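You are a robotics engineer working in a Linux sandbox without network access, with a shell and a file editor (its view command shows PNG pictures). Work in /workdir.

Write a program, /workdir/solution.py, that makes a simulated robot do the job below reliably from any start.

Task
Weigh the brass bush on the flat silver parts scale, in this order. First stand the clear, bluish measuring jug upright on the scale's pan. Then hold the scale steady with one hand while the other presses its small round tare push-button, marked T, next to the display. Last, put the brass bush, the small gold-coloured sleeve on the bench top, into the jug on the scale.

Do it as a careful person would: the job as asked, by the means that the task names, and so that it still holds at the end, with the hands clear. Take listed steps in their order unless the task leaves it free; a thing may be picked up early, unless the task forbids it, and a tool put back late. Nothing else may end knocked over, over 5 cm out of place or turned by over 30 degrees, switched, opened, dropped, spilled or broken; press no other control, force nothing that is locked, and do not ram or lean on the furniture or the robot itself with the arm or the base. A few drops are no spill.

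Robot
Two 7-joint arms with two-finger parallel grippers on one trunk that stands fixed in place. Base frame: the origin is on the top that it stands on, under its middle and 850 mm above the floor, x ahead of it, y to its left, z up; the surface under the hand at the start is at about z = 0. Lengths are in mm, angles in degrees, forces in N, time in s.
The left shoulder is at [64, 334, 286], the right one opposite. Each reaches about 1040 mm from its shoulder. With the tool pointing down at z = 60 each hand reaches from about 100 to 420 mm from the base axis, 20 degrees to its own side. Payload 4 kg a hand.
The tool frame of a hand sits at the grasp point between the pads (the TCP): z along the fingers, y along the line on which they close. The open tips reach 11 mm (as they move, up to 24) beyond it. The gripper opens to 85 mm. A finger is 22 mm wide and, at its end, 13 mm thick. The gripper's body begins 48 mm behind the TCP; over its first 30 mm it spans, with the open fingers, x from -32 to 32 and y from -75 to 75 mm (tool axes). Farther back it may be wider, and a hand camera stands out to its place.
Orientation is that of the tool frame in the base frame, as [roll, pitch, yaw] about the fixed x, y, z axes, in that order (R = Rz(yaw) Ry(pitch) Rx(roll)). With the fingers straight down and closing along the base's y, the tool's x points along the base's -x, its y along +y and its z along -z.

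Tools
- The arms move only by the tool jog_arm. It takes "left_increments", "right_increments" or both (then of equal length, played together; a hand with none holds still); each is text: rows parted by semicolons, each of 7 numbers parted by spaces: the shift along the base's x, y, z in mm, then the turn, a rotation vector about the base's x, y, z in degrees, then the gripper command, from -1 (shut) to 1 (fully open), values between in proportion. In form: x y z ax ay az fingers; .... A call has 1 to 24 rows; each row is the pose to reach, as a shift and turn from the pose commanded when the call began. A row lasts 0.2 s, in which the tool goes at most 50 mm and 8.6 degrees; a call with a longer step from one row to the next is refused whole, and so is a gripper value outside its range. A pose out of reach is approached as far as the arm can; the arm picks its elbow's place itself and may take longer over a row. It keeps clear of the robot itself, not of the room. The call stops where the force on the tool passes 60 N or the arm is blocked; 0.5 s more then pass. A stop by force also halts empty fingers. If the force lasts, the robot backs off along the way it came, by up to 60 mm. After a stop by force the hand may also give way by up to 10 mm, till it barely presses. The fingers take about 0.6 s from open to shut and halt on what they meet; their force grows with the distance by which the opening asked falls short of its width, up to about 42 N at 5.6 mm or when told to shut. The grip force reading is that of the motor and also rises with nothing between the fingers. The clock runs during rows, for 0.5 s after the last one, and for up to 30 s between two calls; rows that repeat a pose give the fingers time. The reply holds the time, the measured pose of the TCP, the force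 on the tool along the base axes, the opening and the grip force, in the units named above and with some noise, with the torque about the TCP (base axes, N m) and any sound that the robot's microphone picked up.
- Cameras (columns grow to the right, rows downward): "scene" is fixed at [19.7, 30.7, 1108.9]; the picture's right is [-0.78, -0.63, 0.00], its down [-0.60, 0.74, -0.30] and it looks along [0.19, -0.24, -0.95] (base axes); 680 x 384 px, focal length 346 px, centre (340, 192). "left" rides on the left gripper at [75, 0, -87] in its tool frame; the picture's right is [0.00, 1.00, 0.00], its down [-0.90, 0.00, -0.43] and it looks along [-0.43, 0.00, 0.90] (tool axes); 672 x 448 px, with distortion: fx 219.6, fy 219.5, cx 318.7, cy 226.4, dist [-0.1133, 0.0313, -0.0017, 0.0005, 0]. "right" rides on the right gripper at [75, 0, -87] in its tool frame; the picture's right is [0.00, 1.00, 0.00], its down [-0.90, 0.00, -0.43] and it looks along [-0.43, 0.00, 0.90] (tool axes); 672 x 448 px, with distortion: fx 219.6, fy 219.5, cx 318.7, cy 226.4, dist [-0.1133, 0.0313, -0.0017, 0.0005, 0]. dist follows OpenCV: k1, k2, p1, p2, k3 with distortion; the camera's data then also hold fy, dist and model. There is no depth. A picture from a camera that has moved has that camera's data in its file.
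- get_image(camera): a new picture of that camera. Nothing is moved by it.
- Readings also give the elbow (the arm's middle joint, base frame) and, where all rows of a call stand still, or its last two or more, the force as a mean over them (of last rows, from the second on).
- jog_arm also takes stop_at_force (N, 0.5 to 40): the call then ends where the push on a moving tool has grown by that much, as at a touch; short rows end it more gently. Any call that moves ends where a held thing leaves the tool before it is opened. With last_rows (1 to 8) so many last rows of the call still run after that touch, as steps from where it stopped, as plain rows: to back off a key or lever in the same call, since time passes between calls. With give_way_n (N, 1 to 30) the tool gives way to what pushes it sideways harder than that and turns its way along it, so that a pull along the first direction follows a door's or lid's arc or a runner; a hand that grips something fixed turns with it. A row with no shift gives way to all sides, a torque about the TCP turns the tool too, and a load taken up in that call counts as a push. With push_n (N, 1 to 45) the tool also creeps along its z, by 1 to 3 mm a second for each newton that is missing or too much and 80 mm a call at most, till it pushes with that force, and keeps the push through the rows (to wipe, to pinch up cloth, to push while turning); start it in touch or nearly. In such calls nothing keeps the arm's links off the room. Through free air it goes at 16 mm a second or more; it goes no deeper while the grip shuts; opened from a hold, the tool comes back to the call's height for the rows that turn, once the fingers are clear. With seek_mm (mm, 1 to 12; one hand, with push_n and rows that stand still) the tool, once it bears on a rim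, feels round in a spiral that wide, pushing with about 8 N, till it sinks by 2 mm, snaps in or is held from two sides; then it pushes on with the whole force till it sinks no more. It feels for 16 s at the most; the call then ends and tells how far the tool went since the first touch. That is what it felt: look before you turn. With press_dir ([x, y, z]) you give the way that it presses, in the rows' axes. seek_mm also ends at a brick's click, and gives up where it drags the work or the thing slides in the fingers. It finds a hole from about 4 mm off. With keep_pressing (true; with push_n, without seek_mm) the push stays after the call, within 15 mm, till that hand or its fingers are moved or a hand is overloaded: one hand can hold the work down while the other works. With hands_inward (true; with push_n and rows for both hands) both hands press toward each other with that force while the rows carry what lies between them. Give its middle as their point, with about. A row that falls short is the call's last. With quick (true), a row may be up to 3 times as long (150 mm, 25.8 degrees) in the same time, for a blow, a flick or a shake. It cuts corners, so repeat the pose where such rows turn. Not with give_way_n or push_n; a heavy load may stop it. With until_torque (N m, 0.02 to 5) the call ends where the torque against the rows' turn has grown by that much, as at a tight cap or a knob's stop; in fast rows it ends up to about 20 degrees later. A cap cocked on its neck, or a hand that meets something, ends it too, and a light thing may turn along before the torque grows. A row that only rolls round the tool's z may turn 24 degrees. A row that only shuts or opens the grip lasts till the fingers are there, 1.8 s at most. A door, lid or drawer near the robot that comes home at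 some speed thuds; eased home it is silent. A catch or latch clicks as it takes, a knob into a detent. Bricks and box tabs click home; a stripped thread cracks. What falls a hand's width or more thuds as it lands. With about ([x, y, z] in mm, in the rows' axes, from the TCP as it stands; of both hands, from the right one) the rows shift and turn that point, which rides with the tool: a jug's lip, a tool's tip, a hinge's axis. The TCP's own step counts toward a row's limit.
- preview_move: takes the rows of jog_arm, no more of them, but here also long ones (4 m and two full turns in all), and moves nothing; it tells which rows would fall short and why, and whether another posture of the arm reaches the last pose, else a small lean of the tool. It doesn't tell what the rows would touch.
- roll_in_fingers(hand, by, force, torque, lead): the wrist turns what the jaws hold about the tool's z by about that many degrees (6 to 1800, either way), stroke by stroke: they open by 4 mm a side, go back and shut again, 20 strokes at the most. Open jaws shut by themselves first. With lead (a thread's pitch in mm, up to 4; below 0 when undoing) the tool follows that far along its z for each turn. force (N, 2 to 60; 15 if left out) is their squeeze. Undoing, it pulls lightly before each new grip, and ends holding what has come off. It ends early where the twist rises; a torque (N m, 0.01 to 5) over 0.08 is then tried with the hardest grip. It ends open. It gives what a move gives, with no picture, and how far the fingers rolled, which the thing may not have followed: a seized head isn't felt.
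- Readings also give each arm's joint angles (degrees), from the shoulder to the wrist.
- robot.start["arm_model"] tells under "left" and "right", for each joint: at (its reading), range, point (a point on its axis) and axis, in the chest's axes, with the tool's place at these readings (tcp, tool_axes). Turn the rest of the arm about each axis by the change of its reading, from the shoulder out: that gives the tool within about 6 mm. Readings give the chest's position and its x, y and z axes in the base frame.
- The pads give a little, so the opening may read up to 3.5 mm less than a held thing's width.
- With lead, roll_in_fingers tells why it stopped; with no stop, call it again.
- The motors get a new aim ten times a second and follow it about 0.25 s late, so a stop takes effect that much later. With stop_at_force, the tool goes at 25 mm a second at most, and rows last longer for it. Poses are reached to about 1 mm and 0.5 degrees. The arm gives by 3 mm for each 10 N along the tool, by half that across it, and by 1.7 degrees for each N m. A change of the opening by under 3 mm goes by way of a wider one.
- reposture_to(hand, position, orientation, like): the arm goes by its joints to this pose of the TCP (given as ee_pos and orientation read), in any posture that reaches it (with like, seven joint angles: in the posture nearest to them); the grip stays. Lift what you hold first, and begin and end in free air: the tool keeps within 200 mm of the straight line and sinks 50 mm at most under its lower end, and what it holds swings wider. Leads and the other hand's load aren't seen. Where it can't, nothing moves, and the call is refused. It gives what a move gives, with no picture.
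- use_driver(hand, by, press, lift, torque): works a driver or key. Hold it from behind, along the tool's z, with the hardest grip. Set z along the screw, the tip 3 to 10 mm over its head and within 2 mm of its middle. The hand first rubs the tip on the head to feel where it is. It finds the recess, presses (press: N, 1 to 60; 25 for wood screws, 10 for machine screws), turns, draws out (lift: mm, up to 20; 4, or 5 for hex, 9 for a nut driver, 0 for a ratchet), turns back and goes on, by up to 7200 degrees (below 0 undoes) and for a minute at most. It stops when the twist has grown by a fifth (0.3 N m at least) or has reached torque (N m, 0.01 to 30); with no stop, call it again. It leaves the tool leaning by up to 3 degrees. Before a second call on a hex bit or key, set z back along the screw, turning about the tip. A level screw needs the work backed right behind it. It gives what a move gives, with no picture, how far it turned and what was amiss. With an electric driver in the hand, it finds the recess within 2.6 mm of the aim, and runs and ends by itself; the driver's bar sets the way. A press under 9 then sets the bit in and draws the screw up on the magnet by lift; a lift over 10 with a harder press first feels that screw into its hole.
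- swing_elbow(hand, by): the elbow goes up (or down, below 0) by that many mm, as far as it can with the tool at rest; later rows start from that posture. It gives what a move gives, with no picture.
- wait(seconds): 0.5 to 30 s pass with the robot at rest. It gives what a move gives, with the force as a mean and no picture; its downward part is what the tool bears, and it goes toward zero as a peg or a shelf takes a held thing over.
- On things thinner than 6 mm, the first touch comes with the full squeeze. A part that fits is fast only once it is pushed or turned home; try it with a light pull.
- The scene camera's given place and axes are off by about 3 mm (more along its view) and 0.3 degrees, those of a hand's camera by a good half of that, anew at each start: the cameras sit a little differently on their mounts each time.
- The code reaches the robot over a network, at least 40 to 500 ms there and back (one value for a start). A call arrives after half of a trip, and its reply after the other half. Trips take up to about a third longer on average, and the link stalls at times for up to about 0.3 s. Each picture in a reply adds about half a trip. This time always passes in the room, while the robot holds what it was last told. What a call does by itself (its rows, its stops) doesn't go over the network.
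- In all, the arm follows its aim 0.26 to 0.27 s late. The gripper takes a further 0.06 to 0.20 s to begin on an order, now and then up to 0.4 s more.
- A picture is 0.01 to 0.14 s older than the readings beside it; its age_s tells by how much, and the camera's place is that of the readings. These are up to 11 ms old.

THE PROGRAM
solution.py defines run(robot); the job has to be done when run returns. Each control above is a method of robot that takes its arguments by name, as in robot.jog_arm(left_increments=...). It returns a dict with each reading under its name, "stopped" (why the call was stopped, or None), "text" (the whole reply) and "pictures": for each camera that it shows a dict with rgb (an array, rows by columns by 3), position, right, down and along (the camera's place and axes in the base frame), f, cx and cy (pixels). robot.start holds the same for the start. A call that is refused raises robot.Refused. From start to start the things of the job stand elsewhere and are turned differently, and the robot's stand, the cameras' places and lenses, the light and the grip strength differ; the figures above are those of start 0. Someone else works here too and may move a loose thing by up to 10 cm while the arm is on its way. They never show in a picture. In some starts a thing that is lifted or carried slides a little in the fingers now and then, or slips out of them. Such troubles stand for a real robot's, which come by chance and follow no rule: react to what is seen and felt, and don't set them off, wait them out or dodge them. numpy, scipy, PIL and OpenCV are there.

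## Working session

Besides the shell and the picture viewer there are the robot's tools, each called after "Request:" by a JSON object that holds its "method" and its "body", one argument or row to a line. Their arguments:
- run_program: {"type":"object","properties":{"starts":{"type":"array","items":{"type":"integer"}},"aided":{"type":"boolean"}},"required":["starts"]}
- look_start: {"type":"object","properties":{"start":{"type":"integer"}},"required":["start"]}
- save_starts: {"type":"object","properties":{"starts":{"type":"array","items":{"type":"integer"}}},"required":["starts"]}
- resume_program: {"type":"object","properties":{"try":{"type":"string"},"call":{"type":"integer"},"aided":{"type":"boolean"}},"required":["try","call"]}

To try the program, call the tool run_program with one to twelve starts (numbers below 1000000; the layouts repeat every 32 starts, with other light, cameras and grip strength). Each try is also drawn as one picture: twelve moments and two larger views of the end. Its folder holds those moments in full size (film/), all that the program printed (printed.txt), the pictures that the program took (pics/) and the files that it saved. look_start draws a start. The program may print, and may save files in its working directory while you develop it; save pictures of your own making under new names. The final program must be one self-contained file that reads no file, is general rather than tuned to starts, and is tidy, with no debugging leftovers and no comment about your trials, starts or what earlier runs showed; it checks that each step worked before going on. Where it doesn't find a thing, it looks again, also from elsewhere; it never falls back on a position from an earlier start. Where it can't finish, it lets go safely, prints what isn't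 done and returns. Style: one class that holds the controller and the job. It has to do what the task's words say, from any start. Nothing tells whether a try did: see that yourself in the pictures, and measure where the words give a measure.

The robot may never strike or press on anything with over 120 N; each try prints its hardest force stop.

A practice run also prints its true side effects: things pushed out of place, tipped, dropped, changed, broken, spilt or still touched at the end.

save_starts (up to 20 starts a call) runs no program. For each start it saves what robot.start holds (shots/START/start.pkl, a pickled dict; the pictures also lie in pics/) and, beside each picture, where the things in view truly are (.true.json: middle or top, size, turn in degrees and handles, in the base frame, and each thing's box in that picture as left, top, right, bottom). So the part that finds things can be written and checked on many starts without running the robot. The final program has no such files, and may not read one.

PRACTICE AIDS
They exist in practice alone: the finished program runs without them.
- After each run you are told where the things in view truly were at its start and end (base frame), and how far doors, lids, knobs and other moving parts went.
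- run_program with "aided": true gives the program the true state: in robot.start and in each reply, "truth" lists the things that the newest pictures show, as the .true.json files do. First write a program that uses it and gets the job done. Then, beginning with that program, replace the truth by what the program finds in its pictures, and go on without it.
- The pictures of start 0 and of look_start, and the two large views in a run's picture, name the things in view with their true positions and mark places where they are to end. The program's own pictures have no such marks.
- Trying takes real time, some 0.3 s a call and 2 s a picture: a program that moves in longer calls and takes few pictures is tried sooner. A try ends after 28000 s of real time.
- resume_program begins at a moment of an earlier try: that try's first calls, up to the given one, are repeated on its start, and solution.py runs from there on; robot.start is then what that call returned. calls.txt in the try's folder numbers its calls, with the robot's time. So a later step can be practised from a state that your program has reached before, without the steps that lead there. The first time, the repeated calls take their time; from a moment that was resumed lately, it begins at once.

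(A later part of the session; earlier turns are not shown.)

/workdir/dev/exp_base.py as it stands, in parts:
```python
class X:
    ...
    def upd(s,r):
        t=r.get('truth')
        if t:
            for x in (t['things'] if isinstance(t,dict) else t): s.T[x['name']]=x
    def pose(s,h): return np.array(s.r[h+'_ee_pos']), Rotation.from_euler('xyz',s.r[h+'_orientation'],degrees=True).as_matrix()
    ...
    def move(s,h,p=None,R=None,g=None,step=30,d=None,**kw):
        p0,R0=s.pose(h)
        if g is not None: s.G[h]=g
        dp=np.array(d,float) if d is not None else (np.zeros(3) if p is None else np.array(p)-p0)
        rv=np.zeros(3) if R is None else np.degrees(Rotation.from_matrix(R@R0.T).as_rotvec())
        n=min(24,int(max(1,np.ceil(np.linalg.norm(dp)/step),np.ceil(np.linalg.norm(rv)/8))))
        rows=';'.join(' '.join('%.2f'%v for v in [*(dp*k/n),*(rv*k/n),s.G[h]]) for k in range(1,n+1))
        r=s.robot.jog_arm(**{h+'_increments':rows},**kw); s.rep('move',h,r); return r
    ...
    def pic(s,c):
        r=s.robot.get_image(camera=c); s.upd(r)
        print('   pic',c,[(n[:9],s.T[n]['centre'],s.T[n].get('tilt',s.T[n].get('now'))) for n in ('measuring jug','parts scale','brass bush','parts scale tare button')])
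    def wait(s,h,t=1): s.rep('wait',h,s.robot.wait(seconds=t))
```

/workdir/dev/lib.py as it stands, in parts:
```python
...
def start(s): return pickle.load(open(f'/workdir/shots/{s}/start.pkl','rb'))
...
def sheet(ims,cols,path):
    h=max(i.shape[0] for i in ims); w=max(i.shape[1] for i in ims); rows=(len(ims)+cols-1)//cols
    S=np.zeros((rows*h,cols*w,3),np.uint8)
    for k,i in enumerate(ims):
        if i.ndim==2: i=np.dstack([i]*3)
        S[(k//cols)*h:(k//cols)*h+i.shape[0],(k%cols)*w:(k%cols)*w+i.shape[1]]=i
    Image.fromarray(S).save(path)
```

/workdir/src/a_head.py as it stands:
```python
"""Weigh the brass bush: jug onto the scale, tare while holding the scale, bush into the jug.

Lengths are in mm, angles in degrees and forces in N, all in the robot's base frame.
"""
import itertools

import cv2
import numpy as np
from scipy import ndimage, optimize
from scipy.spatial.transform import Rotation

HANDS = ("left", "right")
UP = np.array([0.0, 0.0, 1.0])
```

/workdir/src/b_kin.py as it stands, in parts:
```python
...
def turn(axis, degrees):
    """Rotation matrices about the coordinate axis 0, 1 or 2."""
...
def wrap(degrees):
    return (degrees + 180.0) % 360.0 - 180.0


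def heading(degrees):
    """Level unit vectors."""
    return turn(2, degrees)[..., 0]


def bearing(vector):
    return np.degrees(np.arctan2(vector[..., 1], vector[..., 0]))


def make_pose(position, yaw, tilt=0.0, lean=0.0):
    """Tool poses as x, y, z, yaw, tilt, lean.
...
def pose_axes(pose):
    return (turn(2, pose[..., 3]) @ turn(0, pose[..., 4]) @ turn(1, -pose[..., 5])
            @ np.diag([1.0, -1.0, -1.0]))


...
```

View /workdir/runs/007_start0/film.png

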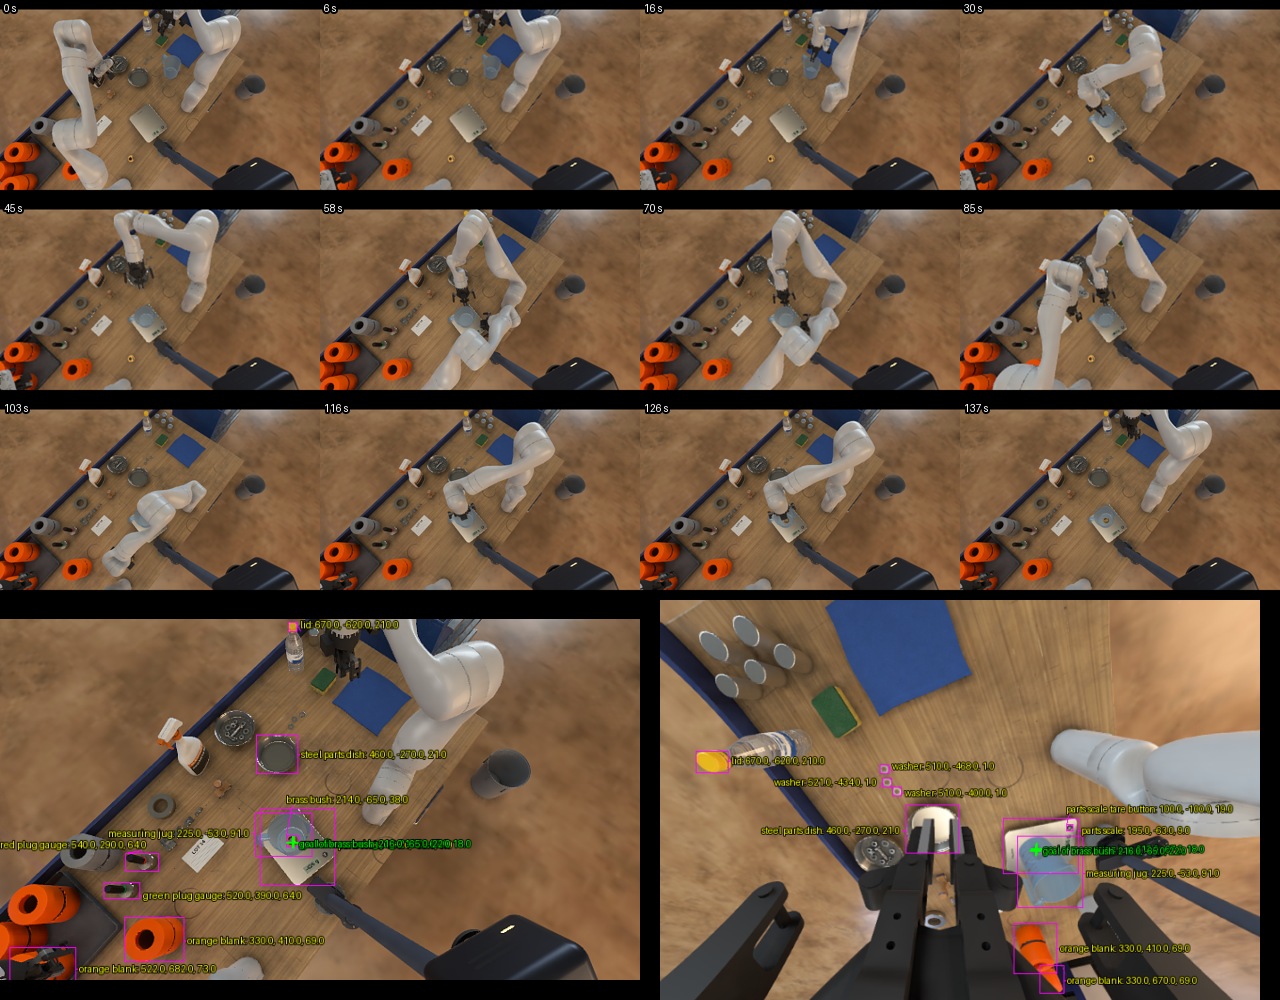

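```bash
cd /workdir && ls runs/007_start0 runs/007_start0/pics | head -50; head -60 runs/007_start0/printed.txt | cut -c1-170; cat dev/exp_base.py; sed -n 66,74p runs/007_start0/calls.txt | cut -c1-200
```

```text
runs/007_start0:
calls.txt
film
film.png
pics
printed.txt
shots.pkl
solution.py

runs/007_start0/pics:
000_left.json
000_left.png
000_right.json
000_right.png
000_scene.json
000_scene.png
001_scene.json
001_scene.png
002_scene.json
002_scene.png
008_right.json
008_right.png
009_scene.json
009_scene.png
019_right.json
019_right.png
020_scene.json
020_scene.png
026_right.json
026_right.png
027_scene.json
027_scene.png
041_left.json
041_left.png
042_right.json
042_right.png
043_scene.json
043_scene.png
057_left.json
057_left.png
058_right.json
058_right.png
059_scene.json
059_scene.png
072_right.json
072_right.png
073_scene.json
073_scene.png
083_right.json
083_right.png
1 pic scene
2 pic scene
3 t4 rep l [501 249 409] q [10 19 0 65 0 96 135] dq=1 F [0 0 0] w 85.4  
4 t6 rep l [345 462 397] q [-15 -1 10 91 0 90 135] dq=10 F [0 0 0] w 85.4  
5 t7 jog r [372 -476 404] q [0 4 27 85 -2 92 -152] F [1 0 0] w 48.5  
6 t10 rep r [327 -513 205] q [-34 12 3 114 -3 58 -122] dq=2 F [0 0 1] w 48.5  
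7 pic right
8 pic scene
9 t12 jog r [328 -513 186] q [-34 14 3 116 -4 54 -122] F [0 0 0] w 48.5  
10 t14 jog r [327 -512 138] q [-35 19 3 120 -5 45 -120] F [-1 0 0] w 48.5  
11 t16 jog r [327 -512 138] q [-34 19 3 120 -5 44 -120] F [-1 0 0] w 4.1  
12 t17 jog r [328 -513 192] q [-34 13 4 115 -4 55 -121] F [0 1 -1] w 4.1  
      truth measuring jug [324.0, -462.0, 127.0] -12.0 0
13 t20 rep r [307 -368 192] q [-14 4 -2 127 -3 52 -127] dq=5 F [1 0 -1] w 4.1  
      truth measuring jug [286.0, -321.0, 126.0] 8.0 0
14 t22 rep r [288 -223 191] q [13 4 -8 127 -4 52 -140] dq=7 F [0 0 -2] w 4.1  
      truth measuring jug [252.0, -186.0, 126.0] 28.0 0
15 t24 rep r [269 -77 190] q [45 13 -2 116 -4 54 -145] dq=1 F [0 1 -2] w 4.1  
      truth measuring jug [222.0, -55.0, 125.0] 48.0 0
16 pic right
17 pic scene
18 t26 jog r [268 -77 187] q [45 13 -2 116 -4 53 -146] F [1 0 -1] w 4.1  
      truth measuring jug [222.0, -56.0, 122.0] 48.0 0
19 t29 jog r [270 -77 157] q [45 17 -2 119 -4 47 -145] F [0 0 -2] w 4.1 touch 
      truth measuring jug [224.0, -55.0, 91.0] 48.0 0
20 t30 jog r [270 -77 157] q [45 16 -2 119 -4 47 -145] F [0 -1 0] w 36.1  
21 t32 jog r [269 -79 223] q [45 10 -2 112 -4 60 -146] F [0 1 0] w 36.1  
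22 pic right
23 pic scene
24 t36 jog l [345 462 397] q [-15 0 10 90 0 90 135] F [0 0 -1] w 0.0  
25 t37 jog r [269 -79 223] q [45 10 -2 112 -4 60 -146] F [0 0 0] w 0.1  
26 t39 rep r [268 -79 329] q [45 4 -2 98 -4 80 -147] dq=0 F [0 0 0] w 0.1  
27 t45 rep r [300 -161 327] q [14 11 6 100 -25 93 -43] dq=1 F [1 0 0] w 0.1  
28 t48 rep r [282 -143 76] q [12 36 0 123 -35 50 -22] dq=0 F [0 1 0] w 0.1  
29 t52 rep l [385 144 370] q [35 11 1 83 6 90 91] dq=1 F [0 0 0] w 0.0  
30 t55 rep l [100 -101 329] q [85 23 -9 75 12 91 45] dq=3 F [0 1 0] w 0.0  
31 t56 rep l [100 -100 299] q [86 24 -7 79 12 86 45] dq=1 F [0 0 0] w 0.0  
32 t58 rep l [100 -100 80] q [95 44 -2 91 19 64 32] dq=1 F [0 0 1] w 0.0  
33 pic left
34 pic right
35 pic scene
36 t60 jog r [280 -144 57] q [11 39 -1 123 -37 46 -20] F [0 0 0] w 0.1  
37 t63 jog r [284 -143 44] q [11 41 -1 123 -37 45 -19] F [0 0 0] w 0.1 touch 
38 t64 jog r [284 -143 44] q [11 41 -1 123 -37 45 -18] F [0 -2 9] w 0.1  
39 t66 jog l [100 -99 54] q [95 47 -1 92 20 61 31] F [0 0 0] w 0.0  
40 t70 jog l [100 -100 45] q [96 48 -1 92 20 59 30] F [1 1 2] w 0.0 touch {'heard': 'click'}
41 t72 jog l [100 -102 55] q [95 47 -1 92 20 61 30] F [0 0 0] w 0.0  
42 wait 
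43 t76 jog r [283 -143 47] q [11 41 -1 123 -37 46 -19] F [1 0 0] w 0.1  
44 t77 jog r [282 -142 76] q [12 36 0 122 -35 50 -22] F [-1 0 0] w 0.1  
45 t78 jog l [101 -101 79] q [95 45 -2 91 20 64 32] F [0 0 1] w 0.0  
46 pic left
47 pic right
48 pic scene
49 t82 rep l [83 -83 328] q [95 27 -6 72 18 99 40] dq=2 F [0 1 0] w 0.0  
50 t85 rep l [310 44 356] q [54 18 -4 78 12 96 37] dq=0 F [0 0 -1] w 0.0  
51 t88 rep l [400 260 378] q [17 9 1 84 6 93 35] dq=2 F [0 -1 1] w 0.0  
52 t90 rep l [345 462 397] q [-10 0 15 90 0 90 32] dq=14 F [0 0 0] w 0.0  
53 t92 jog r [282 -142 76] q [12 36 0 122 -35 50 -22] F [-1 0 0] w 62.8  
54 t95 rep r [299 -160 323] q [11 12 2 100 -25 92 -44] dq=1 F [0 0 0] w 62.8  

class X:
    def __init__(s,robot):
        s.robot=robot; s.r=robot.start; s.G={'left':1,'right':1}; s.T={}; s.upd(s.r)
    def upd(s,r):
        t=r.get('truth')
        if t:
            for x in (t['things'] if isinstance(t,dict) else t): s.T[x['name']]=x
    def pose(s,h): return np.array(s.r[h+'_ee_pos']), Rotation.from_euler('xyz',s.r[h+'_orientation'],degrees=True).as_matrix()
    def rep(s,tag,h,r):
        s.r=r; s.upd(r)
        print(tag,h,'t',r['t'],r[h+'_ee_pos'],'F',r[h+'_contact_force'],'w',r[h+'_gripper_width'],r[h+'_grip_force'],'q',[int(v) for v in r[h+'_joint angles']],'STOP',r['stopped'],[ (k,v) for k,v in r.items() if not k.startswith(('left_','right_','chest')) and k not in('text','t','truth','pictures','stopped') and 'allow a turn' not in k])
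    def move(s,h,p=None,R=None,g=None,step=30,d=None,**kw):
        p0,R0=s.pose(h)
        if g is not None: s.G[h]=g
        dp=np.array(d,float) if d is not None else (np.zeros(3) if p is None else np.array(p)-p0)
        rv=np.zeros(3) if R is None else np.degrees(Rotation.from_matrix(R@R0.T).as_rotvec())
        n=min(24,int(max(1,np.ceil(np.linalg.norm(dp)/step),np.ceil(np.linalg.norm(rv)/8))))
        rows=';'.join(' '.join('%.2f'%v for v in [*(dp*k/n),*(rv*k/n),s.G[h]]) for k in range(1,n+1))
        r=s.robot.jog_arm(**{h+'_increments':rows},**kw); s.rep('move',h,r); return r
    def go(s,h,p,R):
        st=np.array([[w,a,b] for w in (-20,0,20) for a in (1,-1) for b in (1,-1)])
        Q=solve_arm(h,np.array(p,float),R,st); q0=np.array(s.r[h+'_joint angles'])
        c=np.abs(Q-q0).sum(1)+abs(st[:,0])*2+1e4*(joint_room(Q)<4); q=Q[np.nanargmin(c)]
        print('   want',q.round().astype(int).tolist())
        try: s.rep('go',h,s.robot.reposture_to(hand=h,position=list(map(float,p)),orientation=Rotation.from_matrix(R).as_euler('xyz',degrees=True).tolist(),like=q.tolist()))
        except s.robot.Refused as e: print('REFUSED',e)
    def pic(s,c):
        r=s.robot.get_image(camera=c); s.upd(r)
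        print('   pic',c,[(n[:9],s.T[n]['centre'],s.T[n].get('tilt',s.T[n].get('now'))) for n in ('measuring jug','parts scale','brass bush','parts scale tare button')])
    def wait(s,h,t=1): s.rep('wait',h,s.robot.wait(seconds=t))
66 115.7 s reposture_to
67 115.9 s get_image
68 116.1 s get_image
69 117.0 s jog_arm
70 118.7 s jog_arm
71 120.8 s jog_arm
72 122.7 s jog_arm
73 124.0 s jog_arm
74 125.8 s jog_arm
```

```bash
cd /workdir && cat > dev/exp4.py <<'EOF'

def run(robot):
    x=X(robot); h='right'; x.G[h]=-1; x.G['left']=-1
    print(robot.start[h+'_ee_pos'])
    x.move(h,d=[0,0,-40],step=2,stop_at_force=1.5); x.pic('right')
    x.wait(h,0.5)
    x.move(h,d=[0,0,8],step=4); x.pic('right')
    x.move(h,g=2*35/85-1); x.wait(h,0.5); x.pic('right')
    x.move(h,d=[0,0,-20],step=2,stop_at_force=1.5); x.pic('right')
    x.move(h,g=-0.8); x.move(h,d=[0,0,100],step=10); x.pic('scene')
EOF
cat src/a_head.py src/b_kin.py dev/exp_base.py dev/exp4.py > solution.py
```

```text
(no output)
```

Request:
{"method": "resume_program", "body": {
  "try": "007_start0",
  "call": 71,
  "aided": true
}}

```text
start 0: the program ran to its end; ended at 136 s after 13 calls; force stops 0; side effects: none; picture: runs/008_start0/film.png
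truly, at the start (base frame, mm): measuring jug middle [323.0, -461.0, 73.0], turned -11.0 degrees; parts scale pan top [213.0, -67.0, 18.0], turned -101.0 degrees; parts scale middle [195.0, -63.0, 9.0], turned -101.0 degrees; parts scale tare button middle [100.0, -100.0, 19.0], slid to -0.0 (shut 0.0, open 2.0); brass bush middle [131.0, 180.0, 16.0], turned 55.0 degrees; jug top [309.0, -458.0, 4.0], turned -11.0 degrees; spray degreaser trigger middle [657.0, -36.0, 225.0], turned to -0.0 degrees (shut 0.0, open 20.0); spray degreaser middle [670.0, -70.0, 135.0], turned -70.0 degrees; rubber stamp middle [530.0, -50.0, 39.0], turned -90.0 degrees; lid middle [670.0, -620.0, 210.0], turned -90.0 degrees; ten millimetre gauge block middle [540.0, 61.0, 5.0], turned -83.0 degrees; steel parts dish middle [460.0, -270.0, 21.0], turned -90.0 degrees; wing nut middle [634.0, -218.0, 24.0], turned -157.0 degrees; twenty millimetre gauge block middle [540.0, 109.0, 5.0], turned -87.0 degrees; nut middle [615.0, -242.0, 18.0], turned -121.0 degrees; washer middle [510.0, -468.0, 1.0], turned -90.0 degrees
truly, at the end (base frame, mm): measuring jug middle [225.0, -55.0, 91.0], turned 49.0 degrees; parts scale pan top [213.0, -67.0, 18.0], turned -101.0 degrees; parts scale middle [195.0, -63.0, 9.0], turned -101.0 degrees; brass bush middle [214.0, -66.0, 38.0], turned 26.0 degrees; jug top [215.0, -66.0, 22.0], turned 49.0 degrees; orange blank middle [330.0, 410.0, 69.0], turned 30.0 degrees; rubber stamp middle [530.0, -50.0, 39.0], turned -90.0 degrees; inspection card middle [430.0, 150.0, 1.0], turned -90.0 degrees; steel parts dish middle [460.0, -270.0, 21.0], turned -90.0 degrees; orange blank middle [330.0, 670.0, 69.0], turned 70.0 degrees; ten millimetre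 gauge block middle [540.0, 61.0, 5.0], turned -83.0 degrees; green plug gauge middle [520.0, 390.0, 64.0], turned -90.0 degrees; twenty millimetre gauge block middle [540.0, 109.0, 5.0], turned -87.0 degrees; orange blank middle [522.0, 682.0, 73.0], turned -10.0 degrees; red plug gauge middle [540.0, 290.0, 64.0], turned -90.0 degrees; thirty millimetre gauge block middle [540.0, 157.0, 5.0], turned -91.0 degrees
truly, parts that move: parts scale tare button slides from 0 (shut) to 2 (open) mm: -0 at the start, -0 to 1.6 on the way, -0 at the end; spray degreaser trigger turns from 0 (shut) to 20 (open) degrees: -0 at the start, -0 to -0 on the way, -0 at the end; right bench drawer slides from 0 (shut) to 380 (open) mm: 0 at the start, 0 to 0 on the way, 0 at the end
[213.7, -66.4, 136.1]
move right t 124.8 [213.9, -66.5, 97.2] F [0.3, 0.0, -1.4] w 30.1 41.8 q [59, 20, 0, 129, 1, 29, -90] STOP None []
   pic right [('measuring', [224.0, -54.0, 91.0], 0), ('parts sca', [195.0, -63.0, 9.0], 0), ('brass bus', [214.0, -66.0, 76.0], 0), ('parts sca', [100.0, -100.0, 19.0], -0.0)]
wait right t 126.2 [213.8, -66.5, 97.1] F [-0.1, 0.2, -1.5] w 30.1 41.8 q [59, 20, 0, 129, 1, 29, -90] STOP None []
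move right t 127.2 [213.6, -66.4, 104.7] F [0.3, 0.9, -1.1] w 30.1 41.9 q [59, 19, 0, 128, 0, 31, -90] STOP None []
   pic right [('measuring', [224.0, -54.0, 91.0], 0), ('parts sca', [195.0, -63.0, 9.0], 0), ('brass bus', [214.0, -66.0, 84.0], 0), ('parts sca', [100.0, -100.0, 19.0], -0.0)]
move right t 128.5 [213.4, -66.6, 104.3] F [-0.7, -0.5, -0.5] w 34.3 0.1 q [59, 19, 0, 128, 0, 31, -90] STOP None []
wait right t 129.7 [213.5, -66.5, 104.3] F [-0.9, -1.2, -0.2] w 34.3 0.1 q [59, 19, 0, 128, 0, 31, -90] STOP None []
   pic right [('measuring', [225.0, -55.0, 91.0], 0), ('parts sca', [195.0, -63.0, 9.0], 0), ('brass bus', [214.0, -66.0, 38.0], 0), ('parts sca', [100.0, -100.0, 19.0], -0.0)]
move right t 131.1 [213.5, -66.5, 104.2] F [-0.6, -0.6, -0.6] w 34.3 0.1 q [59, 19, 0, 129, 0, 31, -90] STOP stopped in row 2 (right hand): the force on the tool changed by as much as was asked; the commanded pose now lies on the row's line, as far along as the tool got [('stopped in row 2 (right hand)', "the force on the tool changed by as much as was asked; the commanded pose now lies on the row's line, as far along as the tool got")]
   pic right [('measuring', [225.0, -55.0, 91.0], 0), ('parts sca', [195.0, -63.0, 9.0], 0), ('brass bus', [214.0, -66.0, 38.0], 0), ('parts sca', [100.0, -100.0, 19.0], -0.0)]
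move right t 132.8 [213.6, -66.5, 104.2] F [-0.2, -0.6, 0.7] w 8.5 0.0 q [59, 19, 0, 129, 0, 31, -90] STOP None []
move right t 135.4 [214.0, -67.4, 204.1] F [0.4, -0.3, 0.2] w 8.5 0.0 q [58, 7, 0, 119, 0, 52, -90] STOP None []
   pic scene [('measuring', [225.0, -55.0, 91.0], 0), ('parts sca', [195.0, -63.0, 9.0], 0), ('brass bus', [214.0, -66.0, 38.0], 0), ('parts sca', [100.0, -100.0, 19.0], -0.0)]
```

```bash
cd /workdir && ls runs/008_start0/pics runs/008_start0/film; python3 -c "
import sys; sys.path.insert(0,'dev')
from lib import *
import glob
f=sorted(glob.glob('runs/008_start0/pics/*right.png'))[-4:]
sheet([np.array(Image.open(x).convert('RGB')) for x in f],2,'dev/a.png'); print(f)"
```

```text
runs/008_start0/film:
00_0s.png
01_12s.png
02_24s.png
03_36s.png
04_51s.png
05_64s.png
06_75s.png
07_87s.png
08_101s.png
09_115s.png
10_133s.png
11_136s.png

runs/008_start0/pics:
093_right.json
093_right.png
096_right.json
096_right.png
099_right.json
099_right.png
101_right.json
101_right.png
105_scene.json
105_scene.png
['runs/008_start0/pics/093_right.png', 'runs/008_start0/pics/096_right.png', 'runs/008_start0/pics/099_right.png', 'runs/008_start0/pics/101_right.png']
```

View /workdir/dev/a.png

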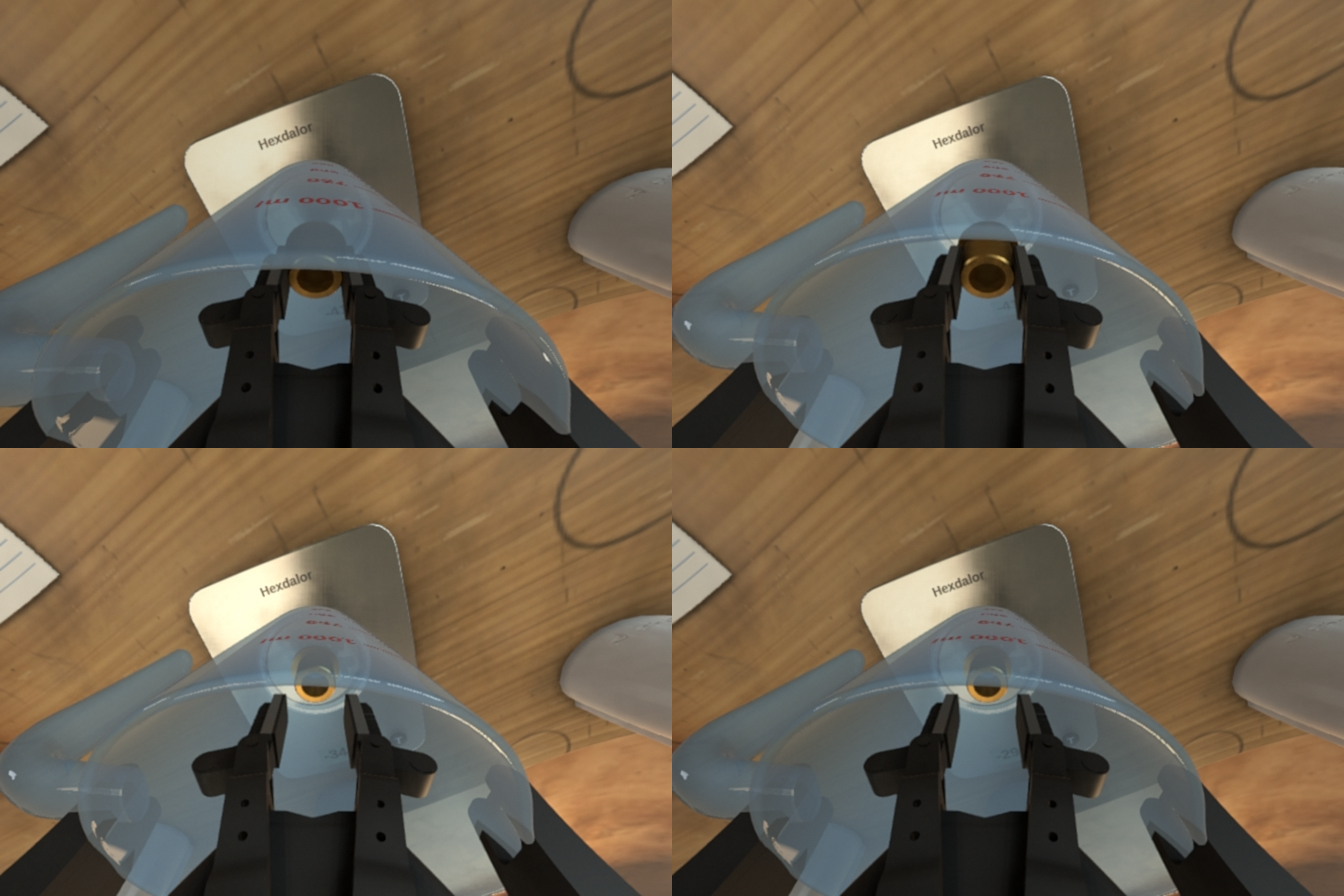

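```bash
cd /workdir && cat > dev/exp4.py <<'EOF'

def run(robot):
    x=X(robot); h='right'; x.G[h]=-1; x.G['left']=-1
    x.rep=lambda tag,h,r:(setattr(x,'r',r),x.upd(r))
    p,R=x.pose(h); y=R[:,1]; print('y',y)
    def jug():
        r=robot.get_image(camera='right'); x.upd(r); t=x.T['measuring jug']; return np.array(t['centre'][:2])-14.5*heading(t['yaw'])[:2]
    j=jug(); sign=1
    for depth in (30,38,46,54,62):
        for sign in (1,-1):
            j=jug()
            x.move(h,p=[*j,163-depth],step=4)
            x.move(h,p=np.array([*j,163-depth])+sign*y*14,step=2)
            p,_=x.pose(h); F=x.r[h+'_contact_force']; j2=jug()
            print(depth,sign,'hand-jug along y',round(float((p[:2]-j2)@y[:2]),1),'jug moved',(j2-j).round(1),'tilt',x.T['measuring jug']['tilt'],F)
            x.move(h,p=[*j2,163-depth],step=4)
EOF
cat src/a_head.py src/b_kin.py dev/exp_base.py dev/exp4.py > solution.py
```

```text
(no output)
```

Request:
{"method": "resume_program", "body": {
  "try": "007_start0",
  "call": 71,
  "aided": true
}}

```text
start 0: the program ran to its end; ended at 166 s after 51 calls; force stops 0; side effects: jug is still touched; bush is still touched; picture: runs/009_start0/film.png
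truly, at the start (base frame, mm): measuring jug middle [323.0, -461.0, 73.0], turned -11.0 degrees; parts scale pan top [213.0, -67.0, 18.0], turned -101.0 degrees; parts scale middle [195.0, -63.0, 9.0], turned -101.0 degrees; parts scale tare button middle [100.0, -100.0, 19.0], slid to -0.0 (shut 0.0, open 2.0); brass bush middle [131.0, 180.0, 16.0], turned 55.0 degrees; jug top [309.0, -458.0, 4.0], turned -11.0 degrees; spray degreaser trigger middle [657.0, -36.0, 225.0], turned to -0.0 degrees (shut 0.0, open 20.0); spray degreaser middle [670.0, -70.0, 135.0], turned -70.0 degrees; rubber stamp middle [530.0, -50.0, 39.0], turned -90.0 degrees; lid middle [670.0, -620.0, 210.0], turned -90.0 degrees; ten millimetre gauge block middle [540.0, 61.0, 5.0], turned -83.0 degrees; steel parts dish middle [460.0, -270.0, 21.0], turned -90.0 degrees; wing nut middle [634.0, -218.0, 24.0], turned -157.0 degrees; twenty millimetre gauge block middle [540.0, 109.0, 5.0], turned -87.0 degrees; nut middle [615.0, -242.0, 18.0], turned -121.0 degrees; washer middle [510.0, -468.0, 1.0], turned -90.0 degrees
truly, at the end (base frame, mm): measuring jug middle [235.0, -23.0, 91.0], turned 60.0 degrees; parts scale pan top [213.0, -67.0, 18.0], turned -101.0 degrees; parts scale middle [195.0, -63.0, 9.0], turned -101.0 degrees; parts scale tare button middle [100.0, -100.0, 19.0], slid to -0.0 (shut 0.0, open 2.0); brass bush middle [228.0, -34.0, 80.0], turned 25.0 degrees; jug top [228.0, -36.0, 22.0], turned 60.0 degrees; inspection card middle [430.0, 150.0, 1.0], turned -90.0 degrees; rubber stamp middle [530.0, -50.0, 39.0], turned -90.0 degrees; orange blank middle [330.0, 410.0, 69.0], turned 30.0 degrees; ten millimetre gauge block middle [540.0, 61.0, 5.0], turned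 -83.0 degrees; steel parts dish middle [460.0, -270.0, 21.0], turned -90.0 degrees; twenty millimetre gauge block middle [540.0, 109.0, 5.0], turned -87.0 degrees; thirty millimetre gauge block middle [540.0, 157.0, 5.0], turned -91.0 degrees; orange blank middle [330.0, 670.0, 69.0], turned 70.0 degrees; green plug gauge middle [520.0, 390.0, 64.0], turned -90.0 degrees; fifty millimetre gauge block middle [540.0, 205.0, 5.0], turned -95.0 degrees
truly, parts that move: parts scale tare button slides from 0 (shut) to 2 (open) mm: -0 at the start, -0 to -0 on the way, -0 at the end; spray degreaser trigger turns from 0 (shut) to 20 (open) degrees: -0 at the start, -0 to -0 on the way, -0 at the end
y [-0.4984949  -0.86689087  0.0017453 ]
30 1 hand-jug along y 8.0 jug moved [-2.6 -5.3] tilt 0 [-0.1, 0.5, -1.3]
30 -1 hand-jug along y -1.6 jug moved [ 4.4 11.5] tilt 0 [0.2, -0.4, -0.8]
38 1 hand-jug along y 6.9 jug moved [-3.4 -5.5] tilt 0 [-1.0, -0.4, -2.1]
38 -1 hand-jug along y -1.6 jug moved [ 6. 12.] tilt 0 [-0.8, 0.4, -0.8]
46 1 hand-jug along y 6.8 jug moved [-2.6 -5.3] tilt 0 [0.1, 0.1, -1.1]
46 -1 hand-jug along y -0.8 jug moved [ 4.6 11.3] tilt 0 [-0.9, -0.8, -1.4]
54 1 hand-jug along y 6.6 jug moved [-3.4 -6.5] tilt 0 [0.7, 0.8, -0.6]
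54 -1 hand-jug along y -0.7 jug moved [ 7.2 11.9] tilt 0 [-0.4, 0.0, -0.5]
62 1 hand-jug along y 6.8 jug moved [-3.4 -6.4] tilt 0 [0.5, 0.2, -1.6]
62 -1 hand-jug along y -0.4 jug moved [ 6.4 11.7] tilt 0 [-1.3, 0.0, -0.9]
```

```bash
cd /workdir && cat > dev/exp4.py <<'EOF'

def run(robot):
    x=X(robot); h='right'; x.G[h]=-1; x.G['left']=-1
    x.rep=lambda tag,h,r:(setattr(x,'r',r),x.upd(r))
    p,R0=x.pose(h)
    def jug():
        r=robot.get_image(camera='right'); x.upd(r); t=x.T['measuring jug']; return np.array(t['centre'][:2])-14.5*heading(t['yaw'])[:2]
    for ang in (35,70,100):
      j=jug(); x.move(h,p=[*j,170],step=6); R=turn(2,ang)@R0; x.move(h,R=R); y=R[:,1]; print('y bearing rel. handle',wrap(bearing(y)-x.T['measuring jug']['yaw']),x.r['right_joint angles'])
      for depth in (36,58):
        for sign in (1,-1):
            j=jug()
            x.move(h,p=[*j,163-depth],step=4)
            x.move(h,p=np.array([*j,163-depth])+sign*y*12,step=2)
            p,_=x.pose(h); F=x.r[h+'_contact_force']; j2=jug()
            print(depth,sign,'hand-jug along y',round(float((p[:2]-j2)@y[:2]),1),'jug moved',(j2-j).round(1),'tilt',x.T['measuring jug']['tilt'],F)
            x.move(h,p=[*j2,163-depth],step=4)
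    x.move(h,d=[0,0,-40],step=2,stop_at_force=3); print(x.pose(h)[0],x.r['stopped'],x.r[h+'_contact_force']); jug()
EOF
cat src/a_head.py src/b_kin.py dev/exp_base.py dev/exp4.py > solution.py
```

```text
(no output)
```

Request:
{"method": "resume_program", "body": {
  "try": "007_start0",
  "call": 71,
  "aided": true
}}

```text
start 0: the program ran to its end; ended at 196 s after 71 calls; force stops 0; side effects: jug is still touched; bush is still touched; picture: runs/010_start0/film.png
truly, at the start (base frame, mm): measuring jug middle [323.0, -461.0, 73.0], turned -11.0 degrees; parts scale pan top [213.0, -67.0, 18.0], turned -101.0 degrees; parts scale middle [195.0, -63.0, 9.0], turned -101.0 degrees; parts scale tare button middle [100.0, -100.0, 19.0], slid to -0.0 (shut 0.0, open 2.0); brass bush middle [131.0, 180.0, 16.0], turned 55.0 degrees; jug top [309.0, -458.0, 4.0], turned -11.0 degrees; spray degreaser trigger middle [657.0, -36.0, 225.0], turned to -0.0 degrees (shut 0.0, open 20.0); spray degreaser middle [670.0, -70.0, 135.0], turned -70.0 degrees; rubber stamp middle [530.0, -50.0, 39.0], turned -90.0 degrees; lid middle [670.0, -620.0, 210.0], turned -90.0 degrees; ten millimetre gauge block middle [540.0, 61.0, 5.0], turned -83.0 degrees; steel parts dish middle [460.0, -270.0, 21.0], turned -90.0 degrees; wing nut middle [634.0, -218.0, 24.0], turned -157.0 degrees; twenty millimetre gauge block middle [540.0, 109.0, 5.0], turned -87.0 degrees; nut middle [615.0, -242.0, 18.0], turned -121.0 degrees; washer middle [510.0, -468.0, 1.0], turned -90.0 degrees
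truly, at the end (base frame, mm): measuring jug middle [212.0, -63.0, 91.0], turned 48.0 degrees; parts scale pan top [213.0, -67.0, 18.0], turned -101.0 degrees; parts scale middle [195.0, -63.0, 9.0], turned -101.0 degrees; parts scale tare button middle [100.0, -100.0, 19.0], slid to -0.0 (shut 0.0, open 2.0); brass bush middle [203.0, -74.0, 65.0], turned 125.0 degrees; inspection card middle [430.0, 150.0, 1.0], turned -90.0 degrees; steel parts dish middle [460.0, -270.0, 21.0], turned -90.0 degrees; orange blank middle [330.0, 410.0, 69.0], turned 30.0 degrees; rubber stamp middle [530.0, -50.0, 39.0], turned -90.0 degrees; ten millimetre gauge block middle [540.0, 61.0, 5.0], turned -83.0 degrees; orange blank middle [330.0, 670.0, 69.0], turned 70.0 degrees; twenty millimetre gauge block middle [540.0, 109.0, 5.0], turned -87.0 degrees; green plug gauge middle [520.0, 390.0, 64.0], turned -90.0 degrees; thirty millimetre gauge block middle [540.0, 157.0, 5.0], turned -91.0 degrees; orange blank middle [522.0, 682.0, 73.0], turned -10.0 degrees; red plug gauge middle [540.0, 290.0, 64.0], turned -90.0 degrees
truly, parts that move: parts scale tare button slides from 0 (shut) to 2 (open) mm: -0 at the start, -0 to -0 on the way, -0 at the end; spray degreaser trigger turns from 0 (shut) to 20 (open) degrees: -0 at the start, -0 to -0 on the way, -0 at the end
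y bearing rel. handle -133.9005235969148 [53.9, 11.4, -6.9, 122.9, 2.4, 45.9, -57.2]
36 1 hand-jug along y 2.7 jug moved [ 0.2 -9.2] tilt 0 [-0.4, -0.2, -0.5]
36 -1 hand-jug along y -3.4 jug moved [-2.2  8.2] tilt 0 [0.2, -0.8, -1.6]
58 1 hand-jug along y 1.5 jug moved [  0.4 -10.3] tilt 0 [-0.4, -0.1, -1.3]
58 -1 hand-jug along y -0.7 jug moved [-2.4 11.3] tilt 0 [0.1, 0.2, -1.0]
y bearing rel. handle -98.90052359691478 [48.5, 11.4, -13.4, 123.3, 3.6, 45.3, -24.0]
36 1 hand-jug along y 1.3 jug moved [  5.6 -10.5] tilt 0 [0.2, 0.5, -1.7]
36 -1 hand-jug along y -2.4 jug moved [-7.6  7.5] tilt 0 [0.2, 0.1, -1.0]
58 1 hand-jug along y 0.1 jug moved [  6.6 -10.5] tilt 0 [-1.4, 0.2, -3.0]
58 -1 hand-jug along y -0.4 jug moved [-9.6  8.5] tilt 0 [0.1, 0.1, -1.0]
y bearing rel. handle -68.90052359691478 [44.2, 11.1, -19.1, 124.1, 5.6, 45.2, 3.5]
36 1 hand-jug along y 2.5 jug moved [ 7.4 -4.3] tilt 0 [-0.7, 0.1, 0.0]
36 -1 hand-jug along y -1.9 jug moved [-9.2  2.2] tilt 0 [-0.1, 1.1, -0.9]
58 1 hand-jug along y 1.2 jug moved [ 9. -4.] tilt 0 [-0.5, 0.2, -1.7]
58 -1 hand-jug along y -1.4 jug moved [-10.6   2.5] tilt 0 [-0.4, -0.3, -1.5]
[202.2 -74.   85.8] stopped in row 11 (right hand): the force on the tool changed by as much as was asked; the commanded pose now lies on the row's line, as far along as the tool got [0.0, -0.2, -2.8]
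```

```bash
cd /workdir && cat > dev/exp4.py <<'EOF'

def run(robot):
    x=X(robot); h='right'; x.G[h]=-1; x.G['left']=-1
    x.rep=lambda tag,h,r:(setattr(x,'r',r),x.upd(r))
    def jug():
        r=robot.get_image(camera='right'); x.upd(r); t=x.T['measuring jug']; return np.array(t['centre'][:2])-14.5*heading(t['yaw'])[:2],t['yaw']
    for ang,off,side in ((0,-2,0),(0,8,0),(0,-5,0),(0,11,0),(0,3,5),(0,3,-9),(12,3,0),(22,3,0),(60,0,0),(60,4,0)):
        j,yaw=jug(); R=pose_axes(make_pose([0,0,0],yaw-90+ang)); sp=-heading(yaw)[:2]
        if x.pose(h)[1][:,0]@R[:,0]<0: R=turn(2,180)@R
        p=j+off*sp+side*heading(yaw+90)[:2]
        x.move(h,p=[*p,160],R=R,step=10); x.move(h,p=[*p,156],step=10)
        x.move(h,p=[*p,163-60],step=4,stop_at_force=2.5)
        q,_=x.pose(h); j2,y2=jug()
        print(ang,off,side,'depth',round(163-q[2]),'jug moved',(j2-j).round(1),y2-yaw,'tilt',x.T['measuring jug']['tilt'],x.r[h+'_contact_force'],x.r[h+'_wrist_torque'],bool(x.r['stopped']))
        x.move(h,p=[*q[:2],160],step=10)
EOF
cat src/a_head.py src/b_kin.py dev/exp_base.py dev/exp4.py > solution.py
```

```text
(no output)
```

Request:
{"method": "resume_program", "body": {
  "try": "007_start0",
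  "call": 71,
  "aided": true
}}

```text
start 0: the program ran to its end; ended at 198 s after 60 calls; force stops 0; side effects: bush is still touched; picture: runs/011_start0/film.png
truly, at the start (base frame, mm): measuring jug middle [323.0, -461.0, 73.0], turned -11.0 degrees; parts scale pan top [213.0, -67.0, 18.0], turned -101.0 degrees; parts scale middle [195.0, -63.0, 9.0], turned -101.0 degrees; parts scale tare button middle [100.0, -100.0, 19.0], slid to -0.0 (shut 0.0, open 2.0); brass bush middle [131.0, 180.0, 16.0], turned 55.0 degrees; jug top [309.0, -458.0, 4.0], turned -11.0 degrees; spray degreaser trigger middle [657.0, -36.0, 225.0], turned to -0.0 degrees (shut 0.0, open 20.0); spray degreaser middle [670.0, -70.0, 135.0], turned -70.0 degrees; rubber stamp middle [530.0, -50.0, 39.0], turned -90.0 degrees; lid middle [670.0, -620.0, 210.0], turned -90.0 degrees; ten millimetre gauge block middle [540.0, 61.0, 5.0], turned -83.0 degrees; steel parts dish middle [460.0, -270.0, 21.0], turned -90.0 degrees; wing nut middle [634.0, -218.0, 24.0], turned -157.0 degrees; twenty millimetre gauge block middle [540.0, 109.0, 5.0], turned -87.0 degrees; nut middle [615.0, -242.0, 18.0], turned -121.0 degrees; washer middle [510.0, -468.0, 1.0], turned -90.0 degrees
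truly, at the end (base frame, mm): measuring jug middle [228.0, -57.0, 91.0], turned 51.0 degrees; parts scale pan top [213.0, -67.0, 18.0], turned -101.0 degrees; parts scale middle [195.0, -63.0, 9.0], turned -101.0 degrees; parts scale tare button middle [100.0, -100.0, 19.0], slid to -0.0 (shut 0.0, open 2.0); brass bush middle [217.0, -69.0, 139.0], turned 76.0 degrees; jug top [219.0, -69.0, 22.0], turned 51.0 degrees; orange blank middle [330.0, 410.0, 69.0], turned 30.0 degrees; rubber stamp middle [530.0, -50.0, 39.0], turned -90.0 degrees; inspection card middle [430.0, 150.0, 1.0], turned -90.0 degrees; steel parts dish middle [460.0, -270.0, 21.0], turned -90.0 degrees; ten millimetre gauge block middle [540.0, 61.0, 5.0], turned -83.0 degrees; orange blank middle [330.0, 670.0, 69.0], turned 70.0 degrees; twenty millimetre gauge block middle [540.0, 109.0, 5.0], turned -87.0 degrees; green plug gauge middle [520.0, 390.0, 64.0], turned -90.0 degrees; thirty millimetre gauge block middle [540.0, 157.0, 5.0], turned -91.0 degrees; orange blank middle [522.0, 682.0, 73.0], turned -10.0 degrees
truly, parts that move: parts scale tare button slides from 0 (shut) to 2 (open) mm: -0 at the start, -0 to -0 on the way, -0 at the end; spray degreaser trigger turns from 0 (shut) to 20 (open) degrees: -0 at the start, -0 to -0 on the way, -0 at the end
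0 -2 0 depth 60 jug moved [ 2.4 -0.3] 2.0 tilt 0 [-0.1, -1.0, -0.8] [0.03, -0.03, -0.01] False
0 8 0 depth 60 jug moved [0. 0.] 0.0 tilt 0 [-0.1, 0.6, -1.5] [0.0, 0.02, 0.03] False
0 -5 0 depth 59 jug moved [4.2 3.8] 1.0 tilt 0 [0.9, 0.1, -1.0] [0.01, -0.03, 0.05] False
0 11 0 depth 60 jug moved [-1.2 -1.8] -1.0 tilt 0 [0.3, 0.4, -1.6] [-0.02, 0.02, 0.0] False
0 3 5 depth 60 jug moved [0. 0.] 0.0 tilt 0 [-1.1, -0.2, -1.3] [0.0, -0.03, -0.03] False
0 3 -9 depth 59 jug moved [0. 0.] 0.0 tilt 0 [-0.6, 0.1, -1.9] [0.02, 0.03, 0.01] False
12 3 0 depth 60 jug moved [0. 0.] 0.0 tilt 0 [0.0, 0.1, -1.7] [-0.02, -0.01, 0.01] False
22 3 0 depth 60 jug moved [-1. -2.] 0.0 tilt 0 [0.8, -0.1, -1.4] [0.03, -0.03, 0.03] False
60 0 0 depth 60 jug moved [0. 0.] 0.0 tilt 0 [0.3, 0.8, -1.5] [0.03, -0.01, -0.02] False
60 4 0 depth 60 jug moved [ 1. -3.] 0.0 tilt 0 [-0.3, 0.3, -2.1] [0.01, -0.01, 0.02] False
```

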